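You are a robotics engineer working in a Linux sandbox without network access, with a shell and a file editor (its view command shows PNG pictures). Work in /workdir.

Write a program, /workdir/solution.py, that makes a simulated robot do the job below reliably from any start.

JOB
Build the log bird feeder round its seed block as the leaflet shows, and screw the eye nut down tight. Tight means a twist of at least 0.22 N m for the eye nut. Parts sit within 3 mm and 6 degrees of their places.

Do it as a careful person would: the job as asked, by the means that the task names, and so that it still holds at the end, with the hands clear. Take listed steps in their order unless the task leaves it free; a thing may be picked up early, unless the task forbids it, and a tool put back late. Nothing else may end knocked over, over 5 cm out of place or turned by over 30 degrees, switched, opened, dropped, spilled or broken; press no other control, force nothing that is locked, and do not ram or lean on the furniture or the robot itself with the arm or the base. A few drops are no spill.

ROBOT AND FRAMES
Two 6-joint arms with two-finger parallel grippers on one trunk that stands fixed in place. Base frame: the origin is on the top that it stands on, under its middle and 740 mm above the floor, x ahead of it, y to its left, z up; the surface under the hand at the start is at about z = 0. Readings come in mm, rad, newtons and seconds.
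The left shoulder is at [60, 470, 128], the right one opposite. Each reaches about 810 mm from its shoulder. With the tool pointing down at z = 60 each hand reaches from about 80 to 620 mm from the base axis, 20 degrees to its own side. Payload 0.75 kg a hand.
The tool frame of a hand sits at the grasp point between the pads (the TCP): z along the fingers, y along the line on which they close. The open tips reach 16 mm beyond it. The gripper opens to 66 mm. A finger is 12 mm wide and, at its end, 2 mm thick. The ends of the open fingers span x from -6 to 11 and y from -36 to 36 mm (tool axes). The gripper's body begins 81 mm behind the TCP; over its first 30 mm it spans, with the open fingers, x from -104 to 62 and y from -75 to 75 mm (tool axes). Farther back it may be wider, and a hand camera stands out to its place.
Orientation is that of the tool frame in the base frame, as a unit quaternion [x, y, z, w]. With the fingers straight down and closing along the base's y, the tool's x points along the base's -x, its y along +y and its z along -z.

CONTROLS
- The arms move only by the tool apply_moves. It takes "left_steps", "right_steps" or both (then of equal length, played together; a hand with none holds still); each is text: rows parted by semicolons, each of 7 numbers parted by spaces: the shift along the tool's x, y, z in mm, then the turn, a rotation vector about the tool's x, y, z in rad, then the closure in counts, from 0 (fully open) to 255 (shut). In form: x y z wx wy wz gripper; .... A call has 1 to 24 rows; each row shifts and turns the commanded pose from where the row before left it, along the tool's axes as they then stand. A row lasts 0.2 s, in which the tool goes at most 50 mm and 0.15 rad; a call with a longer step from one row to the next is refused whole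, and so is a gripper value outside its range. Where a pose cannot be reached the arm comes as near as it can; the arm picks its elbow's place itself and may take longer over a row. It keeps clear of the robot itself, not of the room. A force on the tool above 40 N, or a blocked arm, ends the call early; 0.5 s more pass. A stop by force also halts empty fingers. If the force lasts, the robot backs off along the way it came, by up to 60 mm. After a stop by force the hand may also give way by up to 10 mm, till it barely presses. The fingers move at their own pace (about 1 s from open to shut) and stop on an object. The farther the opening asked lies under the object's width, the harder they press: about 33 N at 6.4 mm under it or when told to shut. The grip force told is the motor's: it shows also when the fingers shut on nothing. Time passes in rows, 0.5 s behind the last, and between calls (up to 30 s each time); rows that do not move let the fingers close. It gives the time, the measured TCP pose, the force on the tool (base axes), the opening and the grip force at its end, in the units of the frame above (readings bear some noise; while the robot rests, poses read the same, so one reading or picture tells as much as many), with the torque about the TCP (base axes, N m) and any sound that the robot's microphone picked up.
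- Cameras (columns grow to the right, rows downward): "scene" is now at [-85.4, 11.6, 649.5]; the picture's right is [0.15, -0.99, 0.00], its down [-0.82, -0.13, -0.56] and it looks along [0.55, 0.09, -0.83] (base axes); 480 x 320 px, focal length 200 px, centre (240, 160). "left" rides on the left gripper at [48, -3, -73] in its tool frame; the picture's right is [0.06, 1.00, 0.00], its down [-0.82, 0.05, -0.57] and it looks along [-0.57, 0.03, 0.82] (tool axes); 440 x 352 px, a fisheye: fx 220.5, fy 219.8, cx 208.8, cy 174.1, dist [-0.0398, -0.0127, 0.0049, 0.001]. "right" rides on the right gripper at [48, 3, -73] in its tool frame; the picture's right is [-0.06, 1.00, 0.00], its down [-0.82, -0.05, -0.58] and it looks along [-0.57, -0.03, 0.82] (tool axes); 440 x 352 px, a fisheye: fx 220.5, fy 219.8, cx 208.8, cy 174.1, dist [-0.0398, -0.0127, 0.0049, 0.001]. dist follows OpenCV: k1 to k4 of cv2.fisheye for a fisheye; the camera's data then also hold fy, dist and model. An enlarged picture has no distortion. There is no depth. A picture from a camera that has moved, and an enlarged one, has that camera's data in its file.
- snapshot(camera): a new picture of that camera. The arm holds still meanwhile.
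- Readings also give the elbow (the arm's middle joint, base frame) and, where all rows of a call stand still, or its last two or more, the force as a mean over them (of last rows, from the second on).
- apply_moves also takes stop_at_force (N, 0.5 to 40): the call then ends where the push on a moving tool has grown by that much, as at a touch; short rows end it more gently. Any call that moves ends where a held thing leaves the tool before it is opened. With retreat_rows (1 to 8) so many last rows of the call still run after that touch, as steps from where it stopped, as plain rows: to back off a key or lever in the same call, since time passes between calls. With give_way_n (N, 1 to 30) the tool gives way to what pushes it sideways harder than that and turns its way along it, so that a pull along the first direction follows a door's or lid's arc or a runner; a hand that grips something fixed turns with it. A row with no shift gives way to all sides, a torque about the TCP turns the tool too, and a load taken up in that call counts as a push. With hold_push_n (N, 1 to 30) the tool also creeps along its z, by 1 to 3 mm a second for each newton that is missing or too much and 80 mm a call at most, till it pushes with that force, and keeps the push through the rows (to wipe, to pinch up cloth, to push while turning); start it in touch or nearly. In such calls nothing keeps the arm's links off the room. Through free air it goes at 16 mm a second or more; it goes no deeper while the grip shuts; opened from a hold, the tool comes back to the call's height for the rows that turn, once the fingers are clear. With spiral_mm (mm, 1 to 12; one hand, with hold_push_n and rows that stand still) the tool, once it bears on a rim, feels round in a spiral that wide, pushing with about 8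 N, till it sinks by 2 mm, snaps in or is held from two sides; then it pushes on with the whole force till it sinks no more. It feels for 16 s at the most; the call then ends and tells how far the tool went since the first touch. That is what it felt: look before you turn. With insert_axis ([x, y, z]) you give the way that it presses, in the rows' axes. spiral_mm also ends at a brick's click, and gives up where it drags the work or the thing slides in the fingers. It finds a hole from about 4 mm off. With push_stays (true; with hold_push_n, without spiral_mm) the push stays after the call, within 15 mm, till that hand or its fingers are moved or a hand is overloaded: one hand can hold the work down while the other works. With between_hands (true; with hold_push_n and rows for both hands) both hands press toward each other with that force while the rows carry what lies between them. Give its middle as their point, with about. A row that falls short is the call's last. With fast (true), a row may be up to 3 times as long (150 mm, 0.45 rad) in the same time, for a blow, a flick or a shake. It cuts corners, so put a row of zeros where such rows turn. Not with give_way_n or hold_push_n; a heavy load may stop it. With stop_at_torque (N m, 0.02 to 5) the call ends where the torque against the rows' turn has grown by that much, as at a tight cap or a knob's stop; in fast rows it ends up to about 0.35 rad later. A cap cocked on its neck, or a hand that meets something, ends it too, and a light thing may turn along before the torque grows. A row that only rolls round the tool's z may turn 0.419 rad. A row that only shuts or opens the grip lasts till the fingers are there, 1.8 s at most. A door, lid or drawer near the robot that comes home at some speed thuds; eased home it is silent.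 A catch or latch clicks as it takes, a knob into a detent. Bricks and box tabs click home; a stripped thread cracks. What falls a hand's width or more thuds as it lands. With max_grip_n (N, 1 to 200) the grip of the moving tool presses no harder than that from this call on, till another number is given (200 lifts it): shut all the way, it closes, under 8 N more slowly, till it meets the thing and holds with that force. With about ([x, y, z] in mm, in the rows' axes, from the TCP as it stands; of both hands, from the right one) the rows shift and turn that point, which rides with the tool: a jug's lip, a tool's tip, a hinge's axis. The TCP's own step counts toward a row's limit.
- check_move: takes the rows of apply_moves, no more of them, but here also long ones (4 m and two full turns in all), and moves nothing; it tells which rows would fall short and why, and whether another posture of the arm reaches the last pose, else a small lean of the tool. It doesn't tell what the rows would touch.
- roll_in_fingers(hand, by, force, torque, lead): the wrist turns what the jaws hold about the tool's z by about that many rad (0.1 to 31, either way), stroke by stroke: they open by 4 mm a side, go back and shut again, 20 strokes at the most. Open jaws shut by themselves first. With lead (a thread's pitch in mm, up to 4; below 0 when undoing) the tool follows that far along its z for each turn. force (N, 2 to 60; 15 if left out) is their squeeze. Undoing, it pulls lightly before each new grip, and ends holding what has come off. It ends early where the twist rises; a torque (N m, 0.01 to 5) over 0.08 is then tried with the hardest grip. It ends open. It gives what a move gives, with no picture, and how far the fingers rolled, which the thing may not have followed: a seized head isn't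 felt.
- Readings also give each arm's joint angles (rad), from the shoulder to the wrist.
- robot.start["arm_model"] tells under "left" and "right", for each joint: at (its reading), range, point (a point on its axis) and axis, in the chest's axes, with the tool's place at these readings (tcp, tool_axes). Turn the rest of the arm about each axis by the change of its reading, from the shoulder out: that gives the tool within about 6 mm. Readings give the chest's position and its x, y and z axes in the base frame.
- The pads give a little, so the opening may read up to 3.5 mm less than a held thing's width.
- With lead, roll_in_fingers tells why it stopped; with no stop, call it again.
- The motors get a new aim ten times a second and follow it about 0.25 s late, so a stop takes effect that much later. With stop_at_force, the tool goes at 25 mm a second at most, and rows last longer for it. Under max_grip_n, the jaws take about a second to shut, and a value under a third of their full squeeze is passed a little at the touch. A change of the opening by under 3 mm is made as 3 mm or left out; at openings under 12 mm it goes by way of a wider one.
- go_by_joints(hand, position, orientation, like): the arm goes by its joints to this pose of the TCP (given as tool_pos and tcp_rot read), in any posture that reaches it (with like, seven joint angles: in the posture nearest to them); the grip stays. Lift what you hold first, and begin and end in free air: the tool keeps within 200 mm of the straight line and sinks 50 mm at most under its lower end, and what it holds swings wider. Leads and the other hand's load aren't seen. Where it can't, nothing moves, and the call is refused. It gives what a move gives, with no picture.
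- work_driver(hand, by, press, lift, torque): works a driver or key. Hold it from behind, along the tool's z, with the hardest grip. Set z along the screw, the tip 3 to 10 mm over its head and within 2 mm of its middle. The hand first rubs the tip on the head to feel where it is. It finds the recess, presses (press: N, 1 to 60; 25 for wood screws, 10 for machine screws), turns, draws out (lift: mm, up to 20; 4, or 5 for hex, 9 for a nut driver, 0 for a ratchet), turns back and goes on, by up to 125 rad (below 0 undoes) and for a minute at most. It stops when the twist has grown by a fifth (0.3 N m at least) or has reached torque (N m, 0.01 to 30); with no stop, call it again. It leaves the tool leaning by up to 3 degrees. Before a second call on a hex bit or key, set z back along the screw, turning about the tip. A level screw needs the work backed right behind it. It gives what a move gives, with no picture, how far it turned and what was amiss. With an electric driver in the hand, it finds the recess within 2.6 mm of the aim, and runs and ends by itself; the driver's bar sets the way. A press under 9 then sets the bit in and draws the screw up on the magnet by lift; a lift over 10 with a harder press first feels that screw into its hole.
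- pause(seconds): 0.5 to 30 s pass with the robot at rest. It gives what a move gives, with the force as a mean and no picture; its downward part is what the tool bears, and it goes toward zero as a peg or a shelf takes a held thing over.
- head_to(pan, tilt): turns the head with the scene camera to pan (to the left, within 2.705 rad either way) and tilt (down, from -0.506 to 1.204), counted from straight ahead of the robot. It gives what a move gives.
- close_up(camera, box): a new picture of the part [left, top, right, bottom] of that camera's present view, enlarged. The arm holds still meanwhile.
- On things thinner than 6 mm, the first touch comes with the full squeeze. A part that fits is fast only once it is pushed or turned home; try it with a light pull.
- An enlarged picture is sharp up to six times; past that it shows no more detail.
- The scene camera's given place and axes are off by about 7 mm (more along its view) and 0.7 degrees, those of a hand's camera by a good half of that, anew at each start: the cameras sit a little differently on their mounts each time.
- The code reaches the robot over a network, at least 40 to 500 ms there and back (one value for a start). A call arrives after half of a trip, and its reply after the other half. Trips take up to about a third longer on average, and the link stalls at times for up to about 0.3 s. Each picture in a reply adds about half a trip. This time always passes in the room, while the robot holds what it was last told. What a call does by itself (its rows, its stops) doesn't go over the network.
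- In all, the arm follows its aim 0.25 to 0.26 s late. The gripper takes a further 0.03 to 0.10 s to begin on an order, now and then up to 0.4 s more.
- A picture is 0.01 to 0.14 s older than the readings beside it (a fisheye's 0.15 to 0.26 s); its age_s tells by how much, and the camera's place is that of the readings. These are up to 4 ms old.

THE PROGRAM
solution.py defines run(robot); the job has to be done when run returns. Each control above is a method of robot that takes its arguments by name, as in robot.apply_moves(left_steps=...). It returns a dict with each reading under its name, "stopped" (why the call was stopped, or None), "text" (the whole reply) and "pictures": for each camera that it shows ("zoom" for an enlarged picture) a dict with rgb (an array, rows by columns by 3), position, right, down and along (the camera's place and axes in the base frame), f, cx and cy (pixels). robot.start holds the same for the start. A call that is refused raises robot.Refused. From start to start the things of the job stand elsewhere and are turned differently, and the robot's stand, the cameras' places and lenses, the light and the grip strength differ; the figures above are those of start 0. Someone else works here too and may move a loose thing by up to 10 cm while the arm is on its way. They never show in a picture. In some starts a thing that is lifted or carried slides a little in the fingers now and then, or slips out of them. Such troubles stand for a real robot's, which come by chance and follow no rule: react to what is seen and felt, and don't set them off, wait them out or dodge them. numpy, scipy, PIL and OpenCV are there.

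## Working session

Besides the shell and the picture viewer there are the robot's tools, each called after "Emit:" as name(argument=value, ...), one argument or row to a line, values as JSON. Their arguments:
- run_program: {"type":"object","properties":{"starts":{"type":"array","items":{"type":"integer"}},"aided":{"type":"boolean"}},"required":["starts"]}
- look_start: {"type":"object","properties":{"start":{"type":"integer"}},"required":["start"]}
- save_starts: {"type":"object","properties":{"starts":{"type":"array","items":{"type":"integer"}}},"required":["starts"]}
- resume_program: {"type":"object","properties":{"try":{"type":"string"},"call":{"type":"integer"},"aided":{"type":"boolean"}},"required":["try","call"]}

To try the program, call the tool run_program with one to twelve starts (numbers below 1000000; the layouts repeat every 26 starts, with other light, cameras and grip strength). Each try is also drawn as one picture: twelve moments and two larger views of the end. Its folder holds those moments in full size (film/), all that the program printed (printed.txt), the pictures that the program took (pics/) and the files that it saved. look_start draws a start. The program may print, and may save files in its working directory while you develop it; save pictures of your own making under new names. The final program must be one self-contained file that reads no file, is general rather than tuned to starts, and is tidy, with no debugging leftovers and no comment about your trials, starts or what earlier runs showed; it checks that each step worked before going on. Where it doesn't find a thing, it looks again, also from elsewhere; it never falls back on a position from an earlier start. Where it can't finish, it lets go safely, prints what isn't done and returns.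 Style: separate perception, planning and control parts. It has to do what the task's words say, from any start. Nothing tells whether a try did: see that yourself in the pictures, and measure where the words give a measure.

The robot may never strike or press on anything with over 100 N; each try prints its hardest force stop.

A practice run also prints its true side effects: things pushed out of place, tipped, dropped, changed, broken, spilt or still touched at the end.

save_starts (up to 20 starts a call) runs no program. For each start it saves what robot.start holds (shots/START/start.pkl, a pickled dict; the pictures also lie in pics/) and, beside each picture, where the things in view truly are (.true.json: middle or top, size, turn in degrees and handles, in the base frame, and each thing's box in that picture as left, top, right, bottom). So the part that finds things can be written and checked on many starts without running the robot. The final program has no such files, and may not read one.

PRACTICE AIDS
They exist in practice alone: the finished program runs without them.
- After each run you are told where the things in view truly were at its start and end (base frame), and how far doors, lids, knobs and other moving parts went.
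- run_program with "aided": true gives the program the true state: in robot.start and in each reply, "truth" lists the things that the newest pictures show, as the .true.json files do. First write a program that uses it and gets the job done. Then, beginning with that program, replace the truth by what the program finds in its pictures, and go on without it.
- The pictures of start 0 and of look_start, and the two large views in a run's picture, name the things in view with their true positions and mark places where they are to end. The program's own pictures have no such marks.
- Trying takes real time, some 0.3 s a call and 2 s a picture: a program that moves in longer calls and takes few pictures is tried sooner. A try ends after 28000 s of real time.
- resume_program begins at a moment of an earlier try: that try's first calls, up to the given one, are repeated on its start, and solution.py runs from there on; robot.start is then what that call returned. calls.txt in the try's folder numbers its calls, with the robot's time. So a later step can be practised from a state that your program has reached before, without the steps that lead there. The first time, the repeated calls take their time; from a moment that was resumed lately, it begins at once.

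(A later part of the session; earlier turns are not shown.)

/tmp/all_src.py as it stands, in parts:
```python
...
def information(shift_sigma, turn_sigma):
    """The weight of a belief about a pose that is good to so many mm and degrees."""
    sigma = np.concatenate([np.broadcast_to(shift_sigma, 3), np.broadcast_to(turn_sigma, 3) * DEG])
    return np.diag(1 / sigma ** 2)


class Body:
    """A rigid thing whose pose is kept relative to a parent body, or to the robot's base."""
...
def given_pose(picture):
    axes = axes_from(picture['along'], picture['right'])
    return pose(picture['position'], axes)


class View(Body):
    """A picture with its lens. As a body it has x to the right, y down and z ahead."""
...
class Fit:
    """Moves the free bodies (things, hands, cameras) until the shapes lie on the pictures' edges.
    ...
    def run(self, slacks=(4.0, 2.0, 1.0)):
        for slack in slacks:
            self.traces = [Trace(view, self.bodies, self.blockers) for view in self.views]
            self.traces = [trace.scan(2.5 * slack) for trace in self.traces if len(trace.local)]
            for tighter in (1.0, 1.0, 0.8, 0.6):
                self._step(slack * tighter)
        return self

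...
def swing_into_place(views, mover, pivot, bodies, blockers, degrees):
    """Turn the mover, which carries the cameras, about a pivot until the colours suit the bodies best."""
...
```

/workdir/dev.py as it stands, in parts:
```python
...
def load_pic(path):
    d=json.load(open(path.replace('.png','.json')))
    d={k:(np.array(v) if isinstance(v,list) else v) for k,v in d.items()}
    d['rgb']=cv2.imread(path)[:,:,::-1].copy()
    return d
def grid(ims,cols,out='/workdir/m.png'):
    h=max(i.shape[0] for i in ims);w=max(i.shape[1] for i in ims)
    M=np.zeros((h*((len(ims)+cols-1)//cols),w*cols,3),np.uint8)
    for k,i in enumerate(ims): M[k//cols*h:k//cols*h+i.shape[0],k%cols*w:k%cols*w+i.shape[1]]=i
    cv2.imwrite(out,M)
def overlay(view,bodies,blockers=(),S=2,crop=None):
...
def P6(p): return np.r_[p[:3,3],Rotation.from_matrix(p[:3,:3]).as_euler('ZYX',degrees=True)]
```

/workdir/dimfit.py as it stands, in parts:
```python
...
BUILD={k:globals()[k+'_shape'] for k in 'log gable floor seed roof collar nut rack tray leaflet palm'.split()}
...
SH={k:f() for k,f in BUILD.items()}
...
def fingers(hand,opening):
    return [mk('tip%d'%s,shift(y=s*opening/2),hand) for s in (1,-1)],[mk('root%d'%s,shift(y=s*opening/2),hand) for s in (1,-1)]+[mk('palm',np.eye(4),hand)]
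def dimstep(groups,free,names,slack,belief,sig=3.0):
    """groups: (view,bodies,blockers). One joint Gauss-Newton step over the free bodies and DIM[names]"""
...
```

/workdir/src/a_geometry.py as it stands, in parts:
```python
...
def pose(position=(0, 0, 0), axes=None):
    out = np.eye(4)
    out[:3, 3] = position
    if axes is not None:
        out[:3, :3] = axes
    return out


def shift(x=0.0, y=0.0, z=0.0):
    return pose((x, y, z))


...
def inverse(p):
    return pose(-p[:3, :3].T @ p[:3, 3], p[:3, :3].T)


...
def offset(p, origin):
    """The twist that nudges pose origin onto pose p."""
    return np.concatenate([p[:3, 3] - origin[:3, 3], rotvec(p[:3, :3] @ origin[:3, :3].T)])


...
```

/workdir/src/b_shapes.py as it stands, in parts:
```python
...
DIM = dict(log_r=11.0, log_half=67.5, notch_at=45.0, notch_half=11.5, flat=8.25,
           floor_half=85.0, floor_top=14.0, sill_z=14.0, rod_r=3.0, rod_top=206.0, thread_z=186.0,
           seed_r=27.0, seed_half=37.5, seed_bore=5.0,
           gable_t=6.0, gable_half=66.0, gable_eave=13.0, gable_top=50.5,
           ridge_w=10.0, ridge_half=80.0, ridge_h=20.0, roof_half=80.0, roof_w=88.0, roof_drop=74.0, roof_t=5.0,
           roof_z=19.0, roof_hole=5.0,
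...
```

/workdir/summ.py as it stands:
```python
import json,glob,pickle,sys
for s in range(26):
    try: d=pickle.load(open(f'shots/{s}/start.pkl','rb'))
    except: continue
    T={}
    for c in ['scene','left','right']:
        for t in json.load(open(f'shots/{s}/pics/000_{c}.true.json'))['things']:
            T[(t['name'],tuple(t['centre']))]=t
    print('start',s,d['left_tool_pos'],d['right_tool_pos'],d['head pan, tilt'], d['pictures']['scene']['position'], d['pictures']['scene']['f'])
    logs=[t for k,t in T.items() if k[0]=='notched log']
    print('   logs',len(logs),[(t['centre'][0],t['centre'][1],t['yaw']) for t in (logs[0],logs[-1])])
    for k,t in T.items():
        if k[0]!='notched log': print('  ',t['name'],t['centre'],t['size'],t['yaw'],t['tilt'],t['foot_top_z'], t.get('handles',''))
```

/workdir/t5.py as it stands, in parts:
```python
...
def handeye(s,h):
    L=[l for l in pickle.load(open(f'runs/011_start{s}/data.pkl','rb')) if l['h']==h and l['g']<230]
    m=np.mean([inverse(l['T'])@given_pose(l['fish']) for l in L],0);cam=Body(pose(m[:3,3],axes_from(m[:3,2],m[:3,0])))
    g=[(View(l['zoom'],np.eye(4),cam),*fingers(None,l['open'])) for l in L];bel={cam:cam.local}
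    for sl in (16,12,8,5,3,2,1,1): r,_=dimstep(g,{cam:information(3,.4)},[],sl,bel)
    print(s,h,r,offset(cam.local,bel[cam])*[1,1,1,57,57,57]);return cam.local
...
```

View /workdir/m0.png

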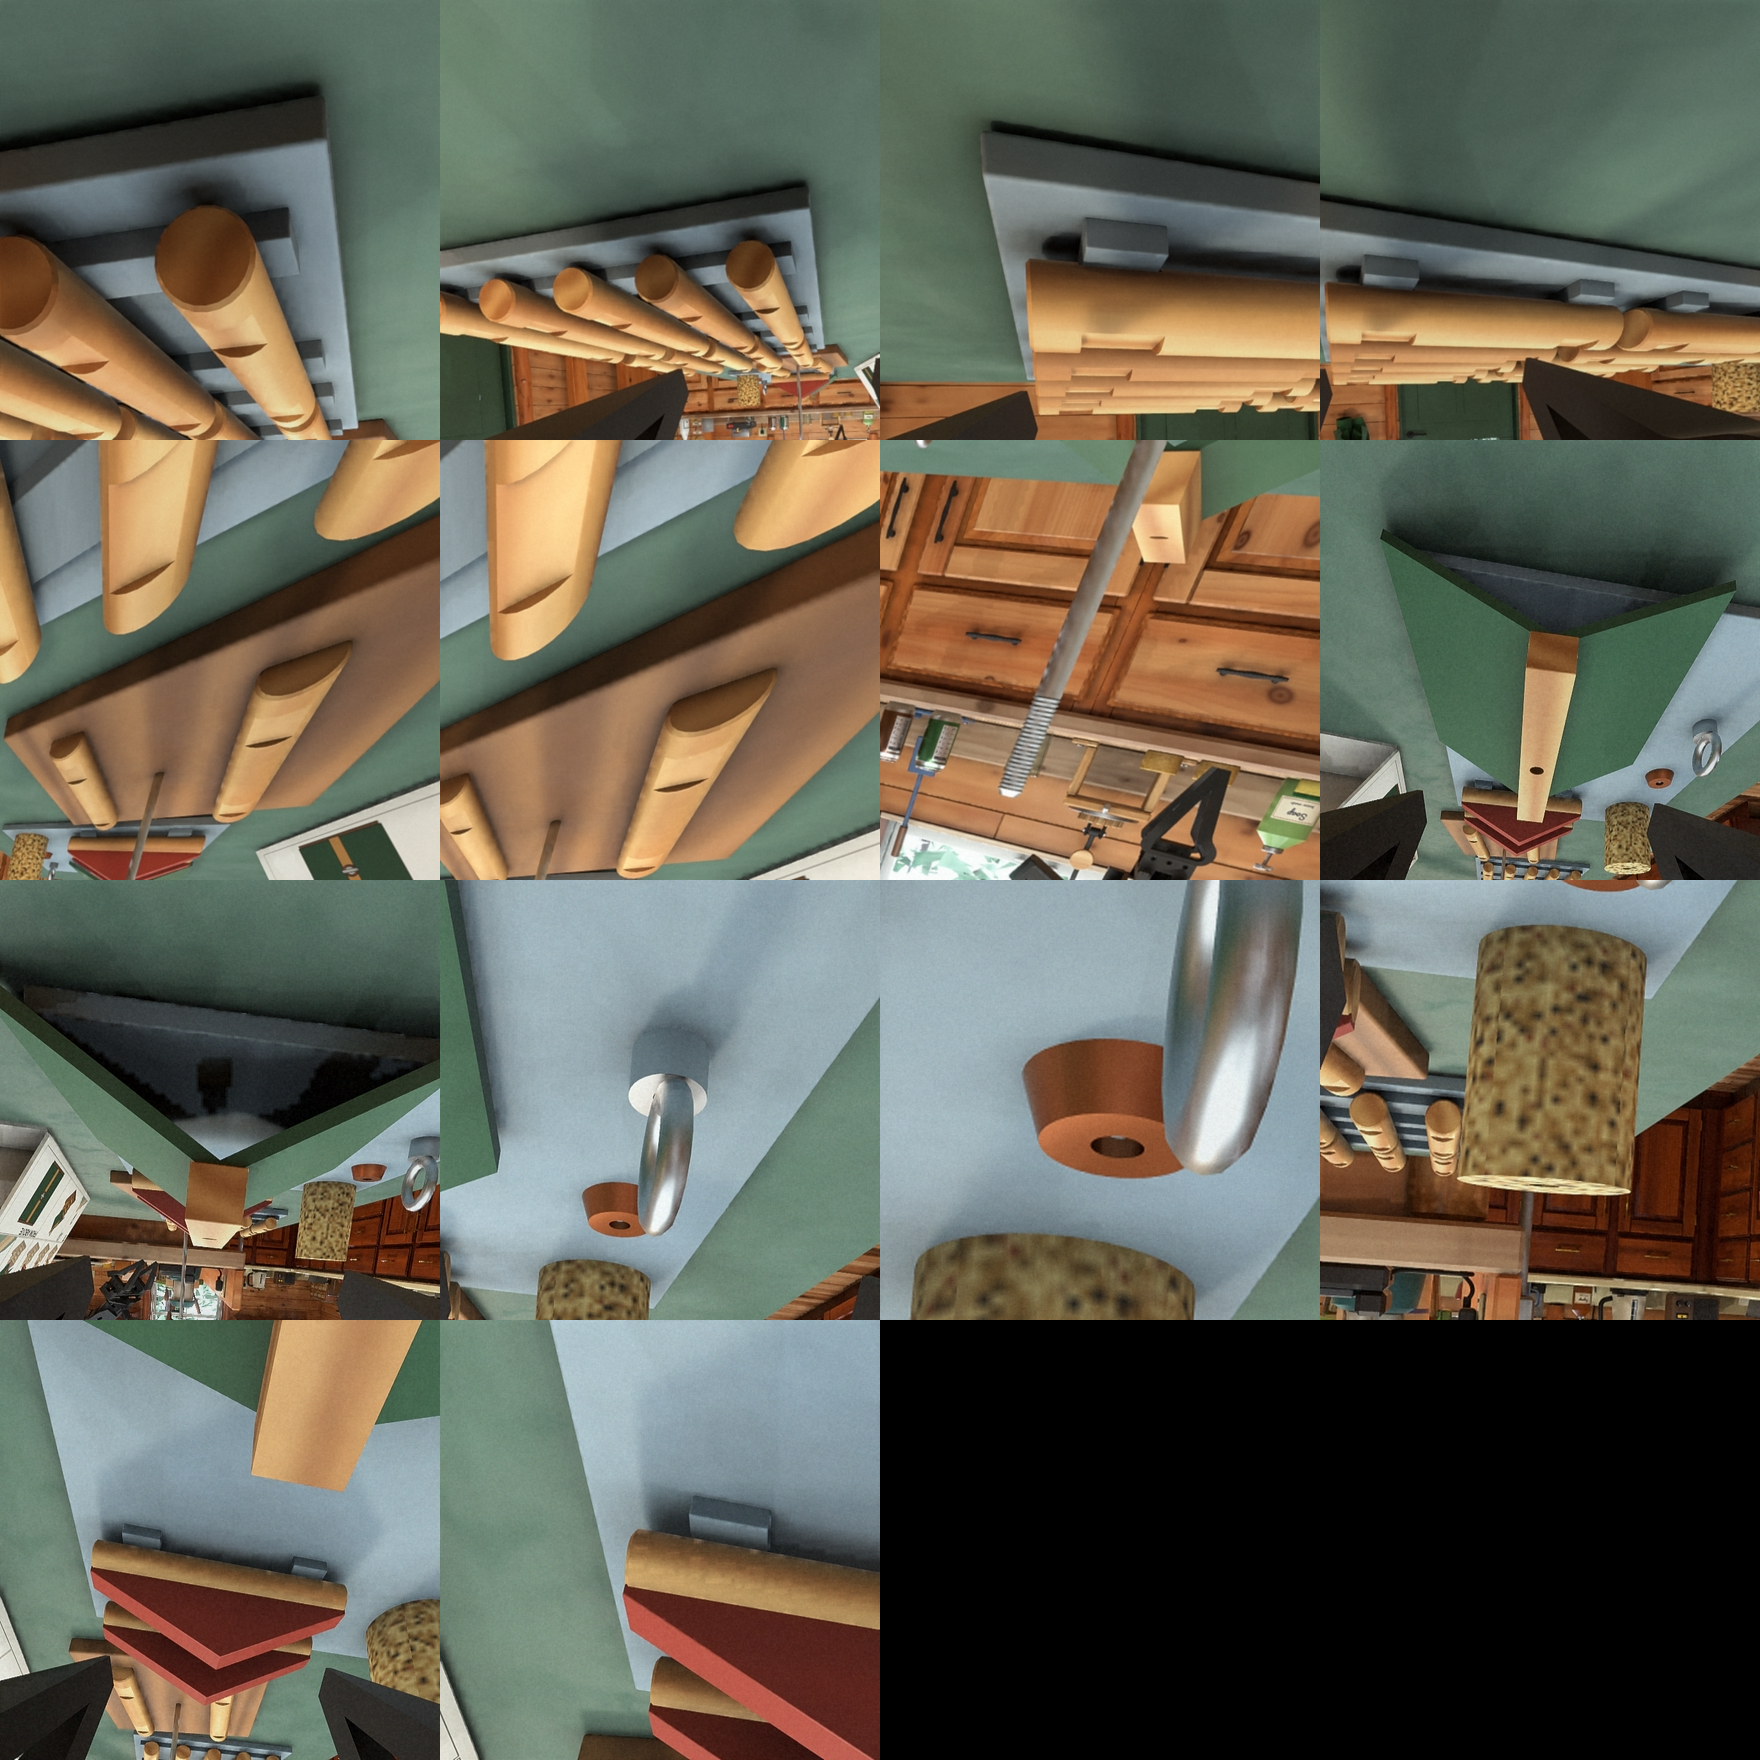

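```bash
cd /workdir && cat > t6.py <<'EOF'
from dimfit import *
import __main__
groups,B,heads,table=pickle.load(open('groups.pkl','rb'))
for v,b,bl in groups:
    for x in b+bl: x.shape=SH[x.kind]
# add the close zooms of run 9
from t5 import handeye
he={h:handeye(1,h) for h in ('left','right')}
L=pickle.load(open('runs/011_start1/data.pkl','rb'))
corr={}
for h in he:
    l=[l for l in L if l['h']==h][0]
    corr[h]=(inverse(inverse(l['T'])@given_pose(l['fish'])),he[h])
extra=[]
for h,fish,zs in (('right',5,(6,7)),('right',9,(10,11)),('right',15,(16,17)),('right',19,(21,)),('left',26,(27,)),('left',29,(30,)),('left',34,(35,36,37)),('left',41,(42,43))):
    p=load_pic(f'runs/009_start1/pics/{fish:03d}_{h}.png');hand=Body(given_pose(p)@corr[h][0]);T0=hand.local
    tips,rest=fingers(hand,66);bl=tips+rest+[table]
    v=View(p,he[h],hand);V=[v]+[View(load_pic(f'runs/009_start1/pics/{z:03d}_zoom.png'),he[h],hand) for z in zs]
    swing_into_place([v],hand,hand.position-150*hand.pose[:3,2],B,B+bl,6)
    Fit([v],B,{hand:information(10,3)},bl).run((6,3,1.5,1))
    Fit(V,B,{hand:information(10,3)},bl).run((4,2,1))
    print(h,fish,offset(hand.pose,T0)*[1,1,1,57,57,57])
    extra+=[(w,B,bl) for w in V]
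groups=groups[:3]+groups[3:33:2]+groups[33:36]+groups[36::3]+extra
for v,_,_ in groups: v.rgb=v.rgb.astype(np.uint8)
pickle.dump((groups,B,heads,table),open('groups2.pkl','wb'))
print(len(groups),len(extra))
grid([overlay(*g,S=1) for g in extra if g[0].distortion is None],4)
EOF
time python3 t6.py
```

```text
1 left [0.98 0.99 0.99] [ 1.37 -1.68 -7.12  0.07  0.14  0.09]
1 right [0.95 0.95 0.9 ] [ 2.5   0.94 -1.35  0.02  0.03 -0.04]
right 5 [-1.41 -2.49 -3.13 -1.2   0.05 -0.67]
right 9 [-5.52 -0.06 -3.13 -0.31  1.28 -0.05]
right 15 [-1.26 -1.15 -1.05 -0.8   0.51 -0.84]
right 19 [-3.16 -4.83 -9.37  0.06  0.58 -1.03]
left 26 [ 4.3  -2.49 -5.01 -0.05  0.6  -0.03]
left 29 [ 6.62 23.15  4.52  0.46  1.56 -1.4 ]
left 34 [-1.43  8.84  1.02  0.01 -1.42  0.35]
left 41 [ 1.2   1.73 -0.88  0.66  1.38  0.3 ]
53 22
real	0m14.135s
user	0m13.457s
sys	0m0.881s
```

View /workdir/m.png

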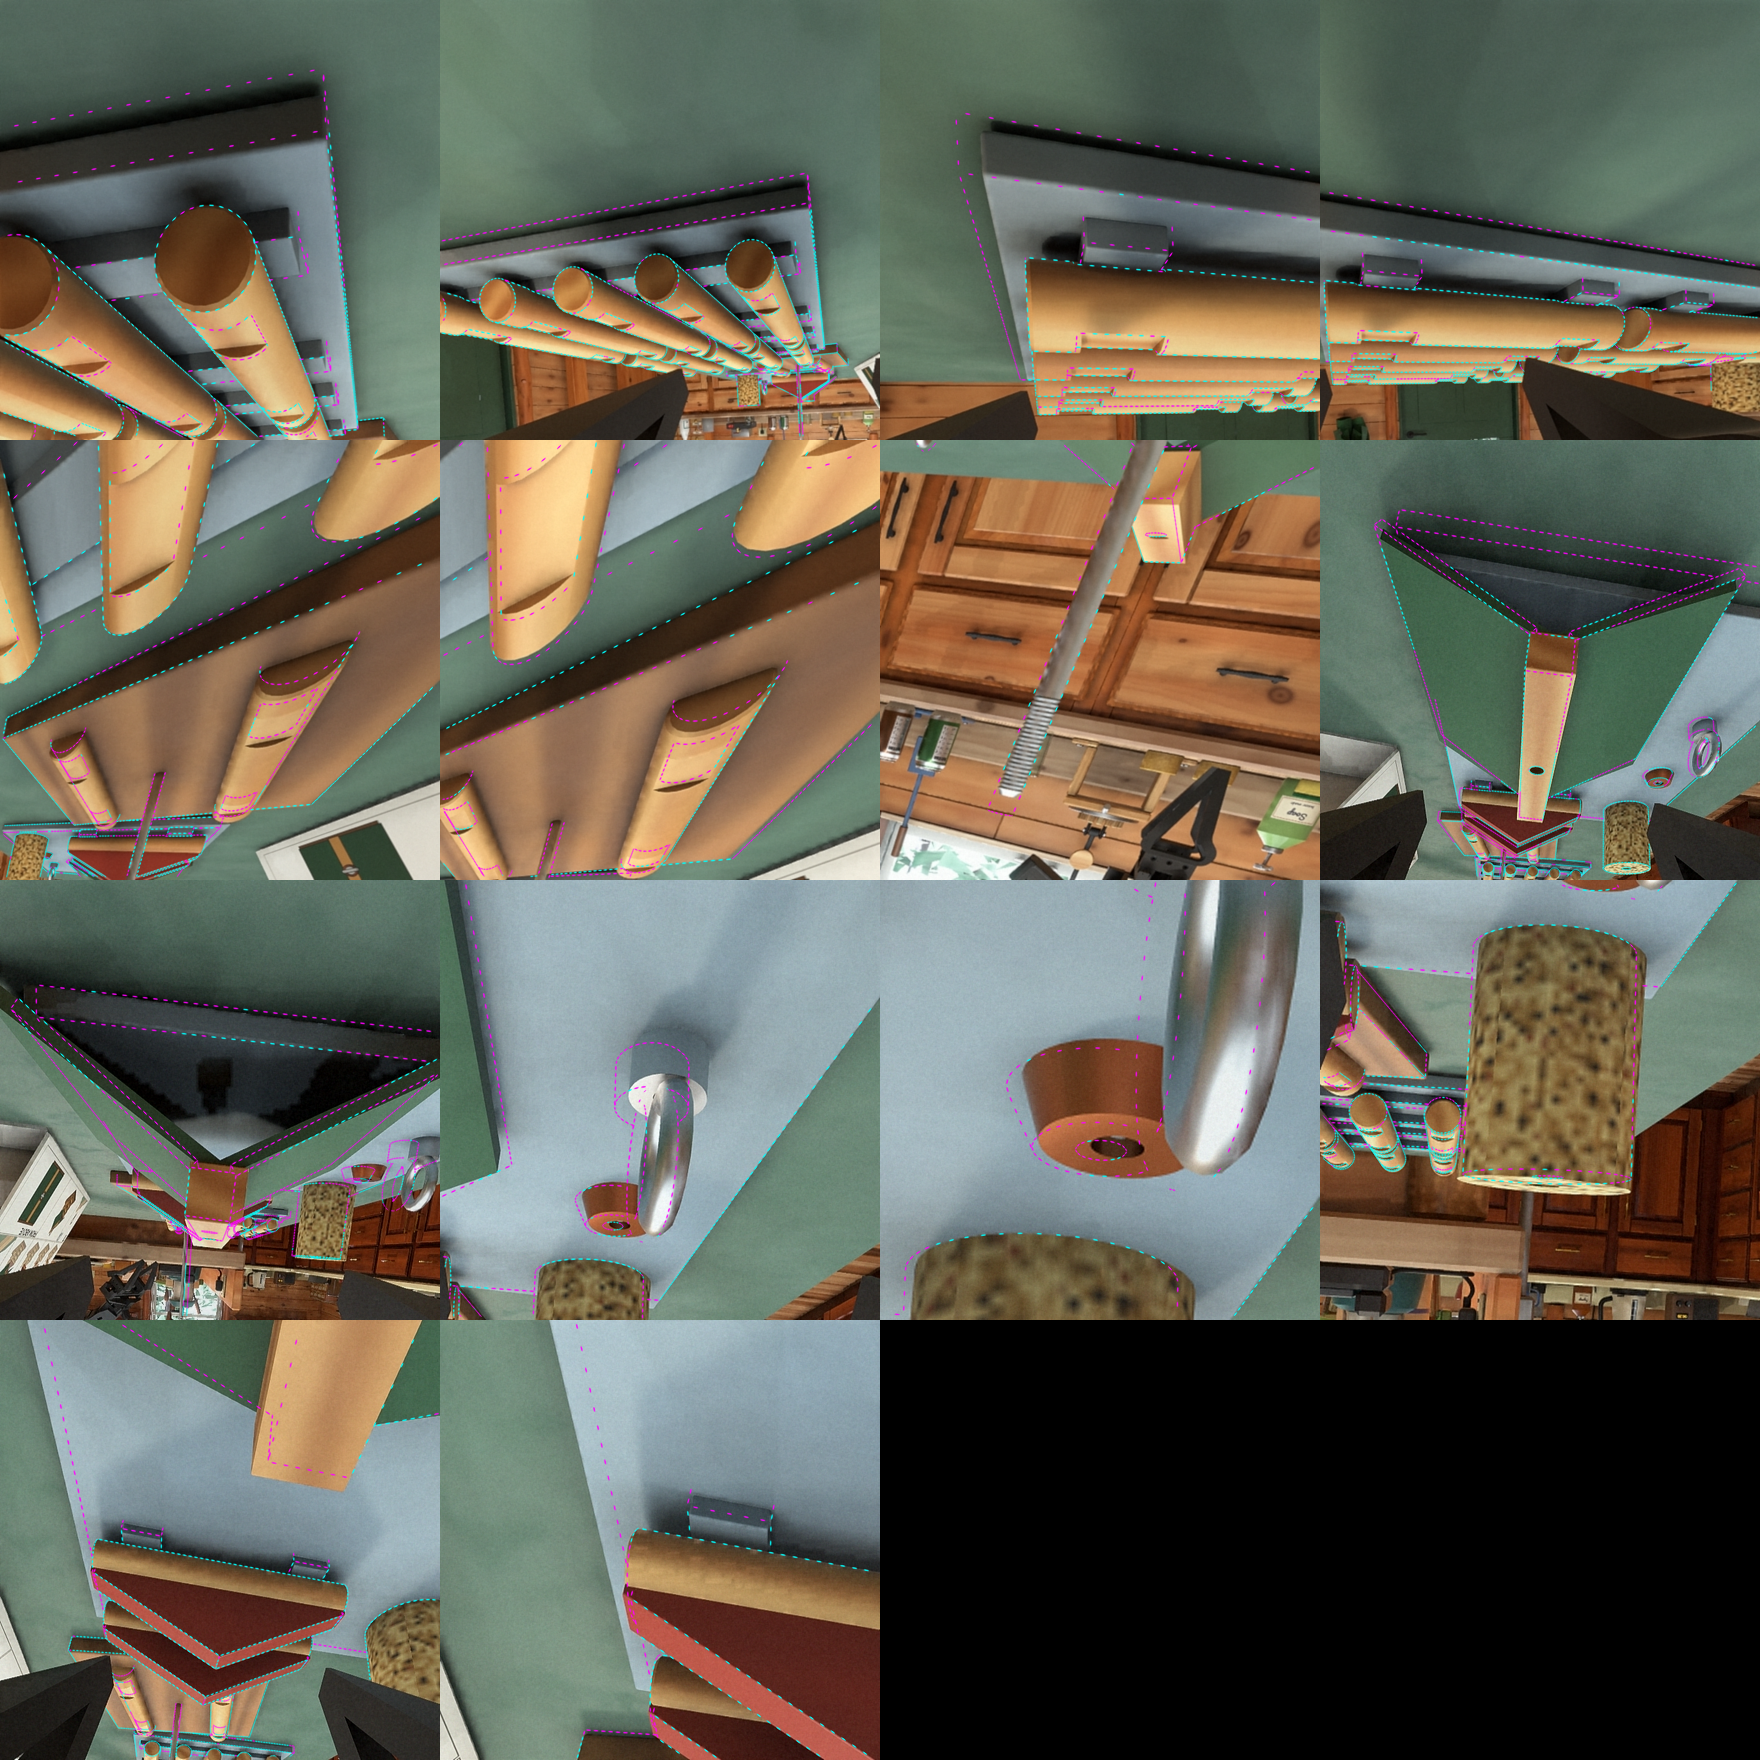

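```bash
cd /workdir && python3 summ.py 2>/dev/null | grep -A14 -E '^(start )?1\b' | head -30; python3 - <<'EOF'
import json
for c in ['scene','left','right']:
    for t in json.load(open(f'/workdir/shots/1/pics/000_{c}.true.json'))['things']:
        if c=='scene' and 'log' not in t['name']: print(t)
EOF
```

```text
start 1 [352.8, 683.9, 203.7] [294.0, -748.7, 244.7] [0.115, 0.887] [-79.1   9.3 656.8] 230.4
   logs 10 [(598.0, -336.0, 90.0), (422.0, -184.0, 90.0)]
   feeder floor [447.0, 13.0, 103.0] [170.0, 170.0, 206.0] 99.0 0 [0.0, 206.0] 
   seed block [591.0, 172.0, 49.0] [54.0, 54.0, 75.0] 91.0 0 [11.0, 86.0] 
   gable [458.0, 150.0, 46.0] [135.0, 22.0, 61.0] -179.0 0 [15.0, 77.0] 
   gable [458.0, 194.0, 46.0] [135.0, 22.0, 61.0] -179.0 0 [15.0, 77.0] 
   feeder roof [455.0, 366.0, 47.0] [176.0, 160.0, 74.0] -176.0 3 [4.0, 89.0] 
   copper collar [590.0, 262.0, 16.0] [28.0, 28.0, 9.0] 91.0 0 [11.0, 20.0] 
start 2 [345.3, 69.3, 213.9] [310.0, -168.6, 281.1] [-0.019, 0.843] [-76.1  -1.6 660.4] 219.9
   logs 10 [(598.0, -336.0, 90.0), (422.0, -184.0, 90.0)]
   feeder floor [447.0, 12.0, 103.0] [170.0, 170.0, 206.0] 88.0 0 [0.0, 206.0] 
   seed block [700.0, 167.0, 26.0] [54.0, 54.0, 75.0] -83.0 90 [-7.0, 59.0] 
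   gable [458.0, 149.0, 46.0] [135.0, 22.0, 61.0] 177.0 0 [15.0, 77.0] 
   gable [461.0, 193.0, 46.0] [135.0, 22.0, 61.0] 177.0 0 [15.0, 77.0] 
   feeder roof [412.0, 348.0, 47.0] [176.0, 160.0, 74.0] 87.0 1 [9.0, 85.0] 
{'name': 'feeder floor', 'centre': [447.0, 13.0, 103.0], 'size': [170.0, 170.0, 206.0], 'yaw': 99.0, 'tilt': 0, 'foot_top_z': [0.0, 206.0], 'box': [228, 119, 279, 183]}
{'name': 'seed block', 'centre': [591.0, 172.0, 49.0], 'size': [54.0, 54.0, 75.0], 'yaw': 91.0, 'tilt': 0, 'foot_top_z': [11.0, 86.0], 'box': [207, 111, 222, 134]}
{'name': 'gable', 'centre': [458.0, 150.0, 46.0], 'size': [135.0, 22.0, 61.0], 'yaw': -179.0, 'tilt': 0, 'foot_top_z': [15.0, 77.0], 'box': [208, 137, 220, 169]}
{'name': 'gable', 'centre': [458.0, 194.0, 46.0], 'size': [135.0, 22.0, 61.0], 'yaw': -179.0, 'tilt': 0, 'foot_top_z': [15.0, 77.0], 'box': [195, 136, 209, 168]}
{'name': 'feeder roof', 'centre': [455.0, 366.0, 47.0], 'size': [176.0, 160.0, 74.0], 'yaw': -176.0, 'tilt': 3, 'foot_top_z': [4.0, 89.0], 'box': [128, 131, 183, 170]}
{'name': 'copper collar', 'centre': [590.0, 262.0, 16.0], 'size': [28.0, 28.0, 9.0], 'yaw': 91.0, 'tilt': 0, 'foot_top_z': [11.0, 20.0], 'box': [190, 124, 197, 130]}
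```

```bash
cd /workdir && cat > t7.py <<'EOF'
from dimfit import *
groups,B,heads,table=pickle.load(open('groups2.pkl','rb'))
DIM.update(rack_y=150.,tray_y=150.,tray_x=122.,rail_half=9.5,flat=8.5)
for k in BUILD: SH[k]=BUILD[k]()
for v,b,bl in groups:
    for x in b+bl: x.shape=SH[x.kind]
B[8].local=shift(0,-2,0)@B[8].local
free={}
for v,_,_ in groups: free[v.parent]=information(10,3)
for b in B: free[b]=information((.4,.4,.4),(.3,.3,.4))
free[B[0]]=information((.4,.4,.01),(.01,.01,.4))
free[B[4]]=information(3,3);free[B[7]]=free[B[8]]=information((4,4,.01),(.01,.01,1));free[B[6]]=information((1,1,.4),(.3,.3,3))
bel={b:b.local for b in free}
names=[n for n in DIM if not n.startswith(('leaf','tip','thread')) and n not in ('fa','fb','fi','fo')]
D0=dict(DIM)
for sl in (10,8,6,5,4,3,3,2,2,1.5,1.5,1.2):
    t=time.time();r,sd=dimstep(groups,free,names,sl,bel,sig=1.0);print(sl,r.mean(),time.time()-t,flush=True)
for n in names: print(n,D0[n],round(DIM[n],2),round(sd[n],2))
for b in B: print(b.kind,P6(b.pose))
pickle.dump((groups,B,heads,table,dict(DIM)),open('groups3.pkl','wb'))
grid([overlay(*g,S=1) for g in groups[-22:] if g[0].distortion is None]+[overlay(*g,S=.9) for g in groups[:2]],4)
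EOF
time python3 t7.py
```

```text
10 0.8677039725234532 19.574300527572632
8 0.8836786282069246 19.386311054229736
6 0.8806451302176669 18.471182346343994
5 0.8776608267011514 17.989384651184082
4 0.8711435717167166 17.538300275802612
3 0.8635978245875037 16.65463352203369
3 0.8618304537805146 16.009357929229736
2 0.8452178482734793 16.41787362098694
2 0.8453939113149934 17.41127872467041
1.5 0.8243110681542068 17.019169807434082
1.5 0.8243395263639843 18.19957995414734
1.2 0.8067115553547467 18.958266019821167
log_r 11.0 10.93 0.02
log_half 67.5 67.23 0.04
notch_at 45.0 45.05 0.03
notch_half 11.5 10.42 0.04
flat 8.5 7.6 0.03
floor_half 85.0 84.82 0.06
floor_top 14.0 12.85 0.08
sill_z 14.0 17.66 0.09
rod_r 3.0 2.79 0.05
rod_top 206.0 204.14 0.56
seed_r 27.0 27.05 0.05
seed_half 37.5 37.56 0.06
seed_bore 5.0 4.34 0.38
gable_t 6.0 6.07 0.05
gable_half 66.0 67.44 0.12
gable_eave 13.0 11.22 0.13
gable_top 50.5 49.95 0.14
ridge_w 10.0 11.0 0.04
ridge_half 80.0 80.11 0.14
ridge_h 20.0 20.82 0.15
roof_half 80.0 78.25 0.12
roof_w 88.0 87.98 0.11
roof_drop 74.0 72.04 0.14
roof_t 5.0 6.22 0.08
roof_z 19.0 21.9 0.11
roof_hole 5.0 4.37 0.19
collar_r0 14.0 13.96 0.15
collar_r1 10.0 10.99 0.09
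collar_h 9.0 9.01 0.12
collar_bore 3.7 3.75 0.09
boss_r 9.0 9.03 0.08
boss_h 11.0 10.65 0.24
ring_r 14.5 13.31 0.12
ring_t 3.5 3.49 0.04
ring_z 26.0 25.65 0.25
tray_top 11.0 8.82 0.06
rail_top 17.7 16.25 0.08
rack_x 115.0 115.07 0.25
rack_y 150.0 149.82 0.08
rack_rail_x 107.0 105.52 0.26
rail_half 9.5 9.48 0.05
tray_x 122.0 125.07 0.11
tray_y 150.0 149.72 0.14
tray_rail_x -50.0 -45.07 0.14
tray_rail_y -120.0 -111.53 0.2
tray_rail_half 38.0 39.52 0.15
floor [447.29  12.55  -0.    98.84   0.    -0.  ]
seed [591.08 172.17  47.17  -0.04  -0.14  -0.06]
gable [458.41 150.19  24.8    0.82   0.11  -0.03]
gable [457.76 194.3   24.72   0.85   0.03   0.19]
roof [453.79 367.12  81.69  93.66   1.81  -1.95]
collar [589.81 262.38   9.57   0.01  -0.1   -0.14]
nut [588.66 342.64  10.01  90.79  -0.01  -0.22]
rack [ 510.47 -259.92    0.01    0.01    0.     -0.  ]
tray [501.65 280.77   0.01   0.82   0.    -0.  ]
log [ 421.8  -184.16   24.68   90.18   -0.04   -0.02]
log [ 422.07 -335.99   24.59   89.98    0.06    0.  ]
log [ 465.97 -184.05   24.65   89.98    0.06    0.12]
log [ 466.01 -336.05   24.75   89.94    0.07    0.06]
log [ 509.97 -184.04   24.87   90.04   -0.01   -0.01]
log [ 510.04 -335.96   24.87   89.93    0.13   -0.04]
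log [ 553.92 -184.06   25.07   90.01   -0.03   -0.2 ]
log [ 554.02 -336.02   25.     89.94    0.09   -0.16]
log [ 597.94 -184.18   25.21   90.03   -0.09   -0.11]
log [ 597.93 -336.01   25.27   89.96   -0.03   -0.17]
real	3m37.367s
user	4m24.282s
sys	0m0.878s
```

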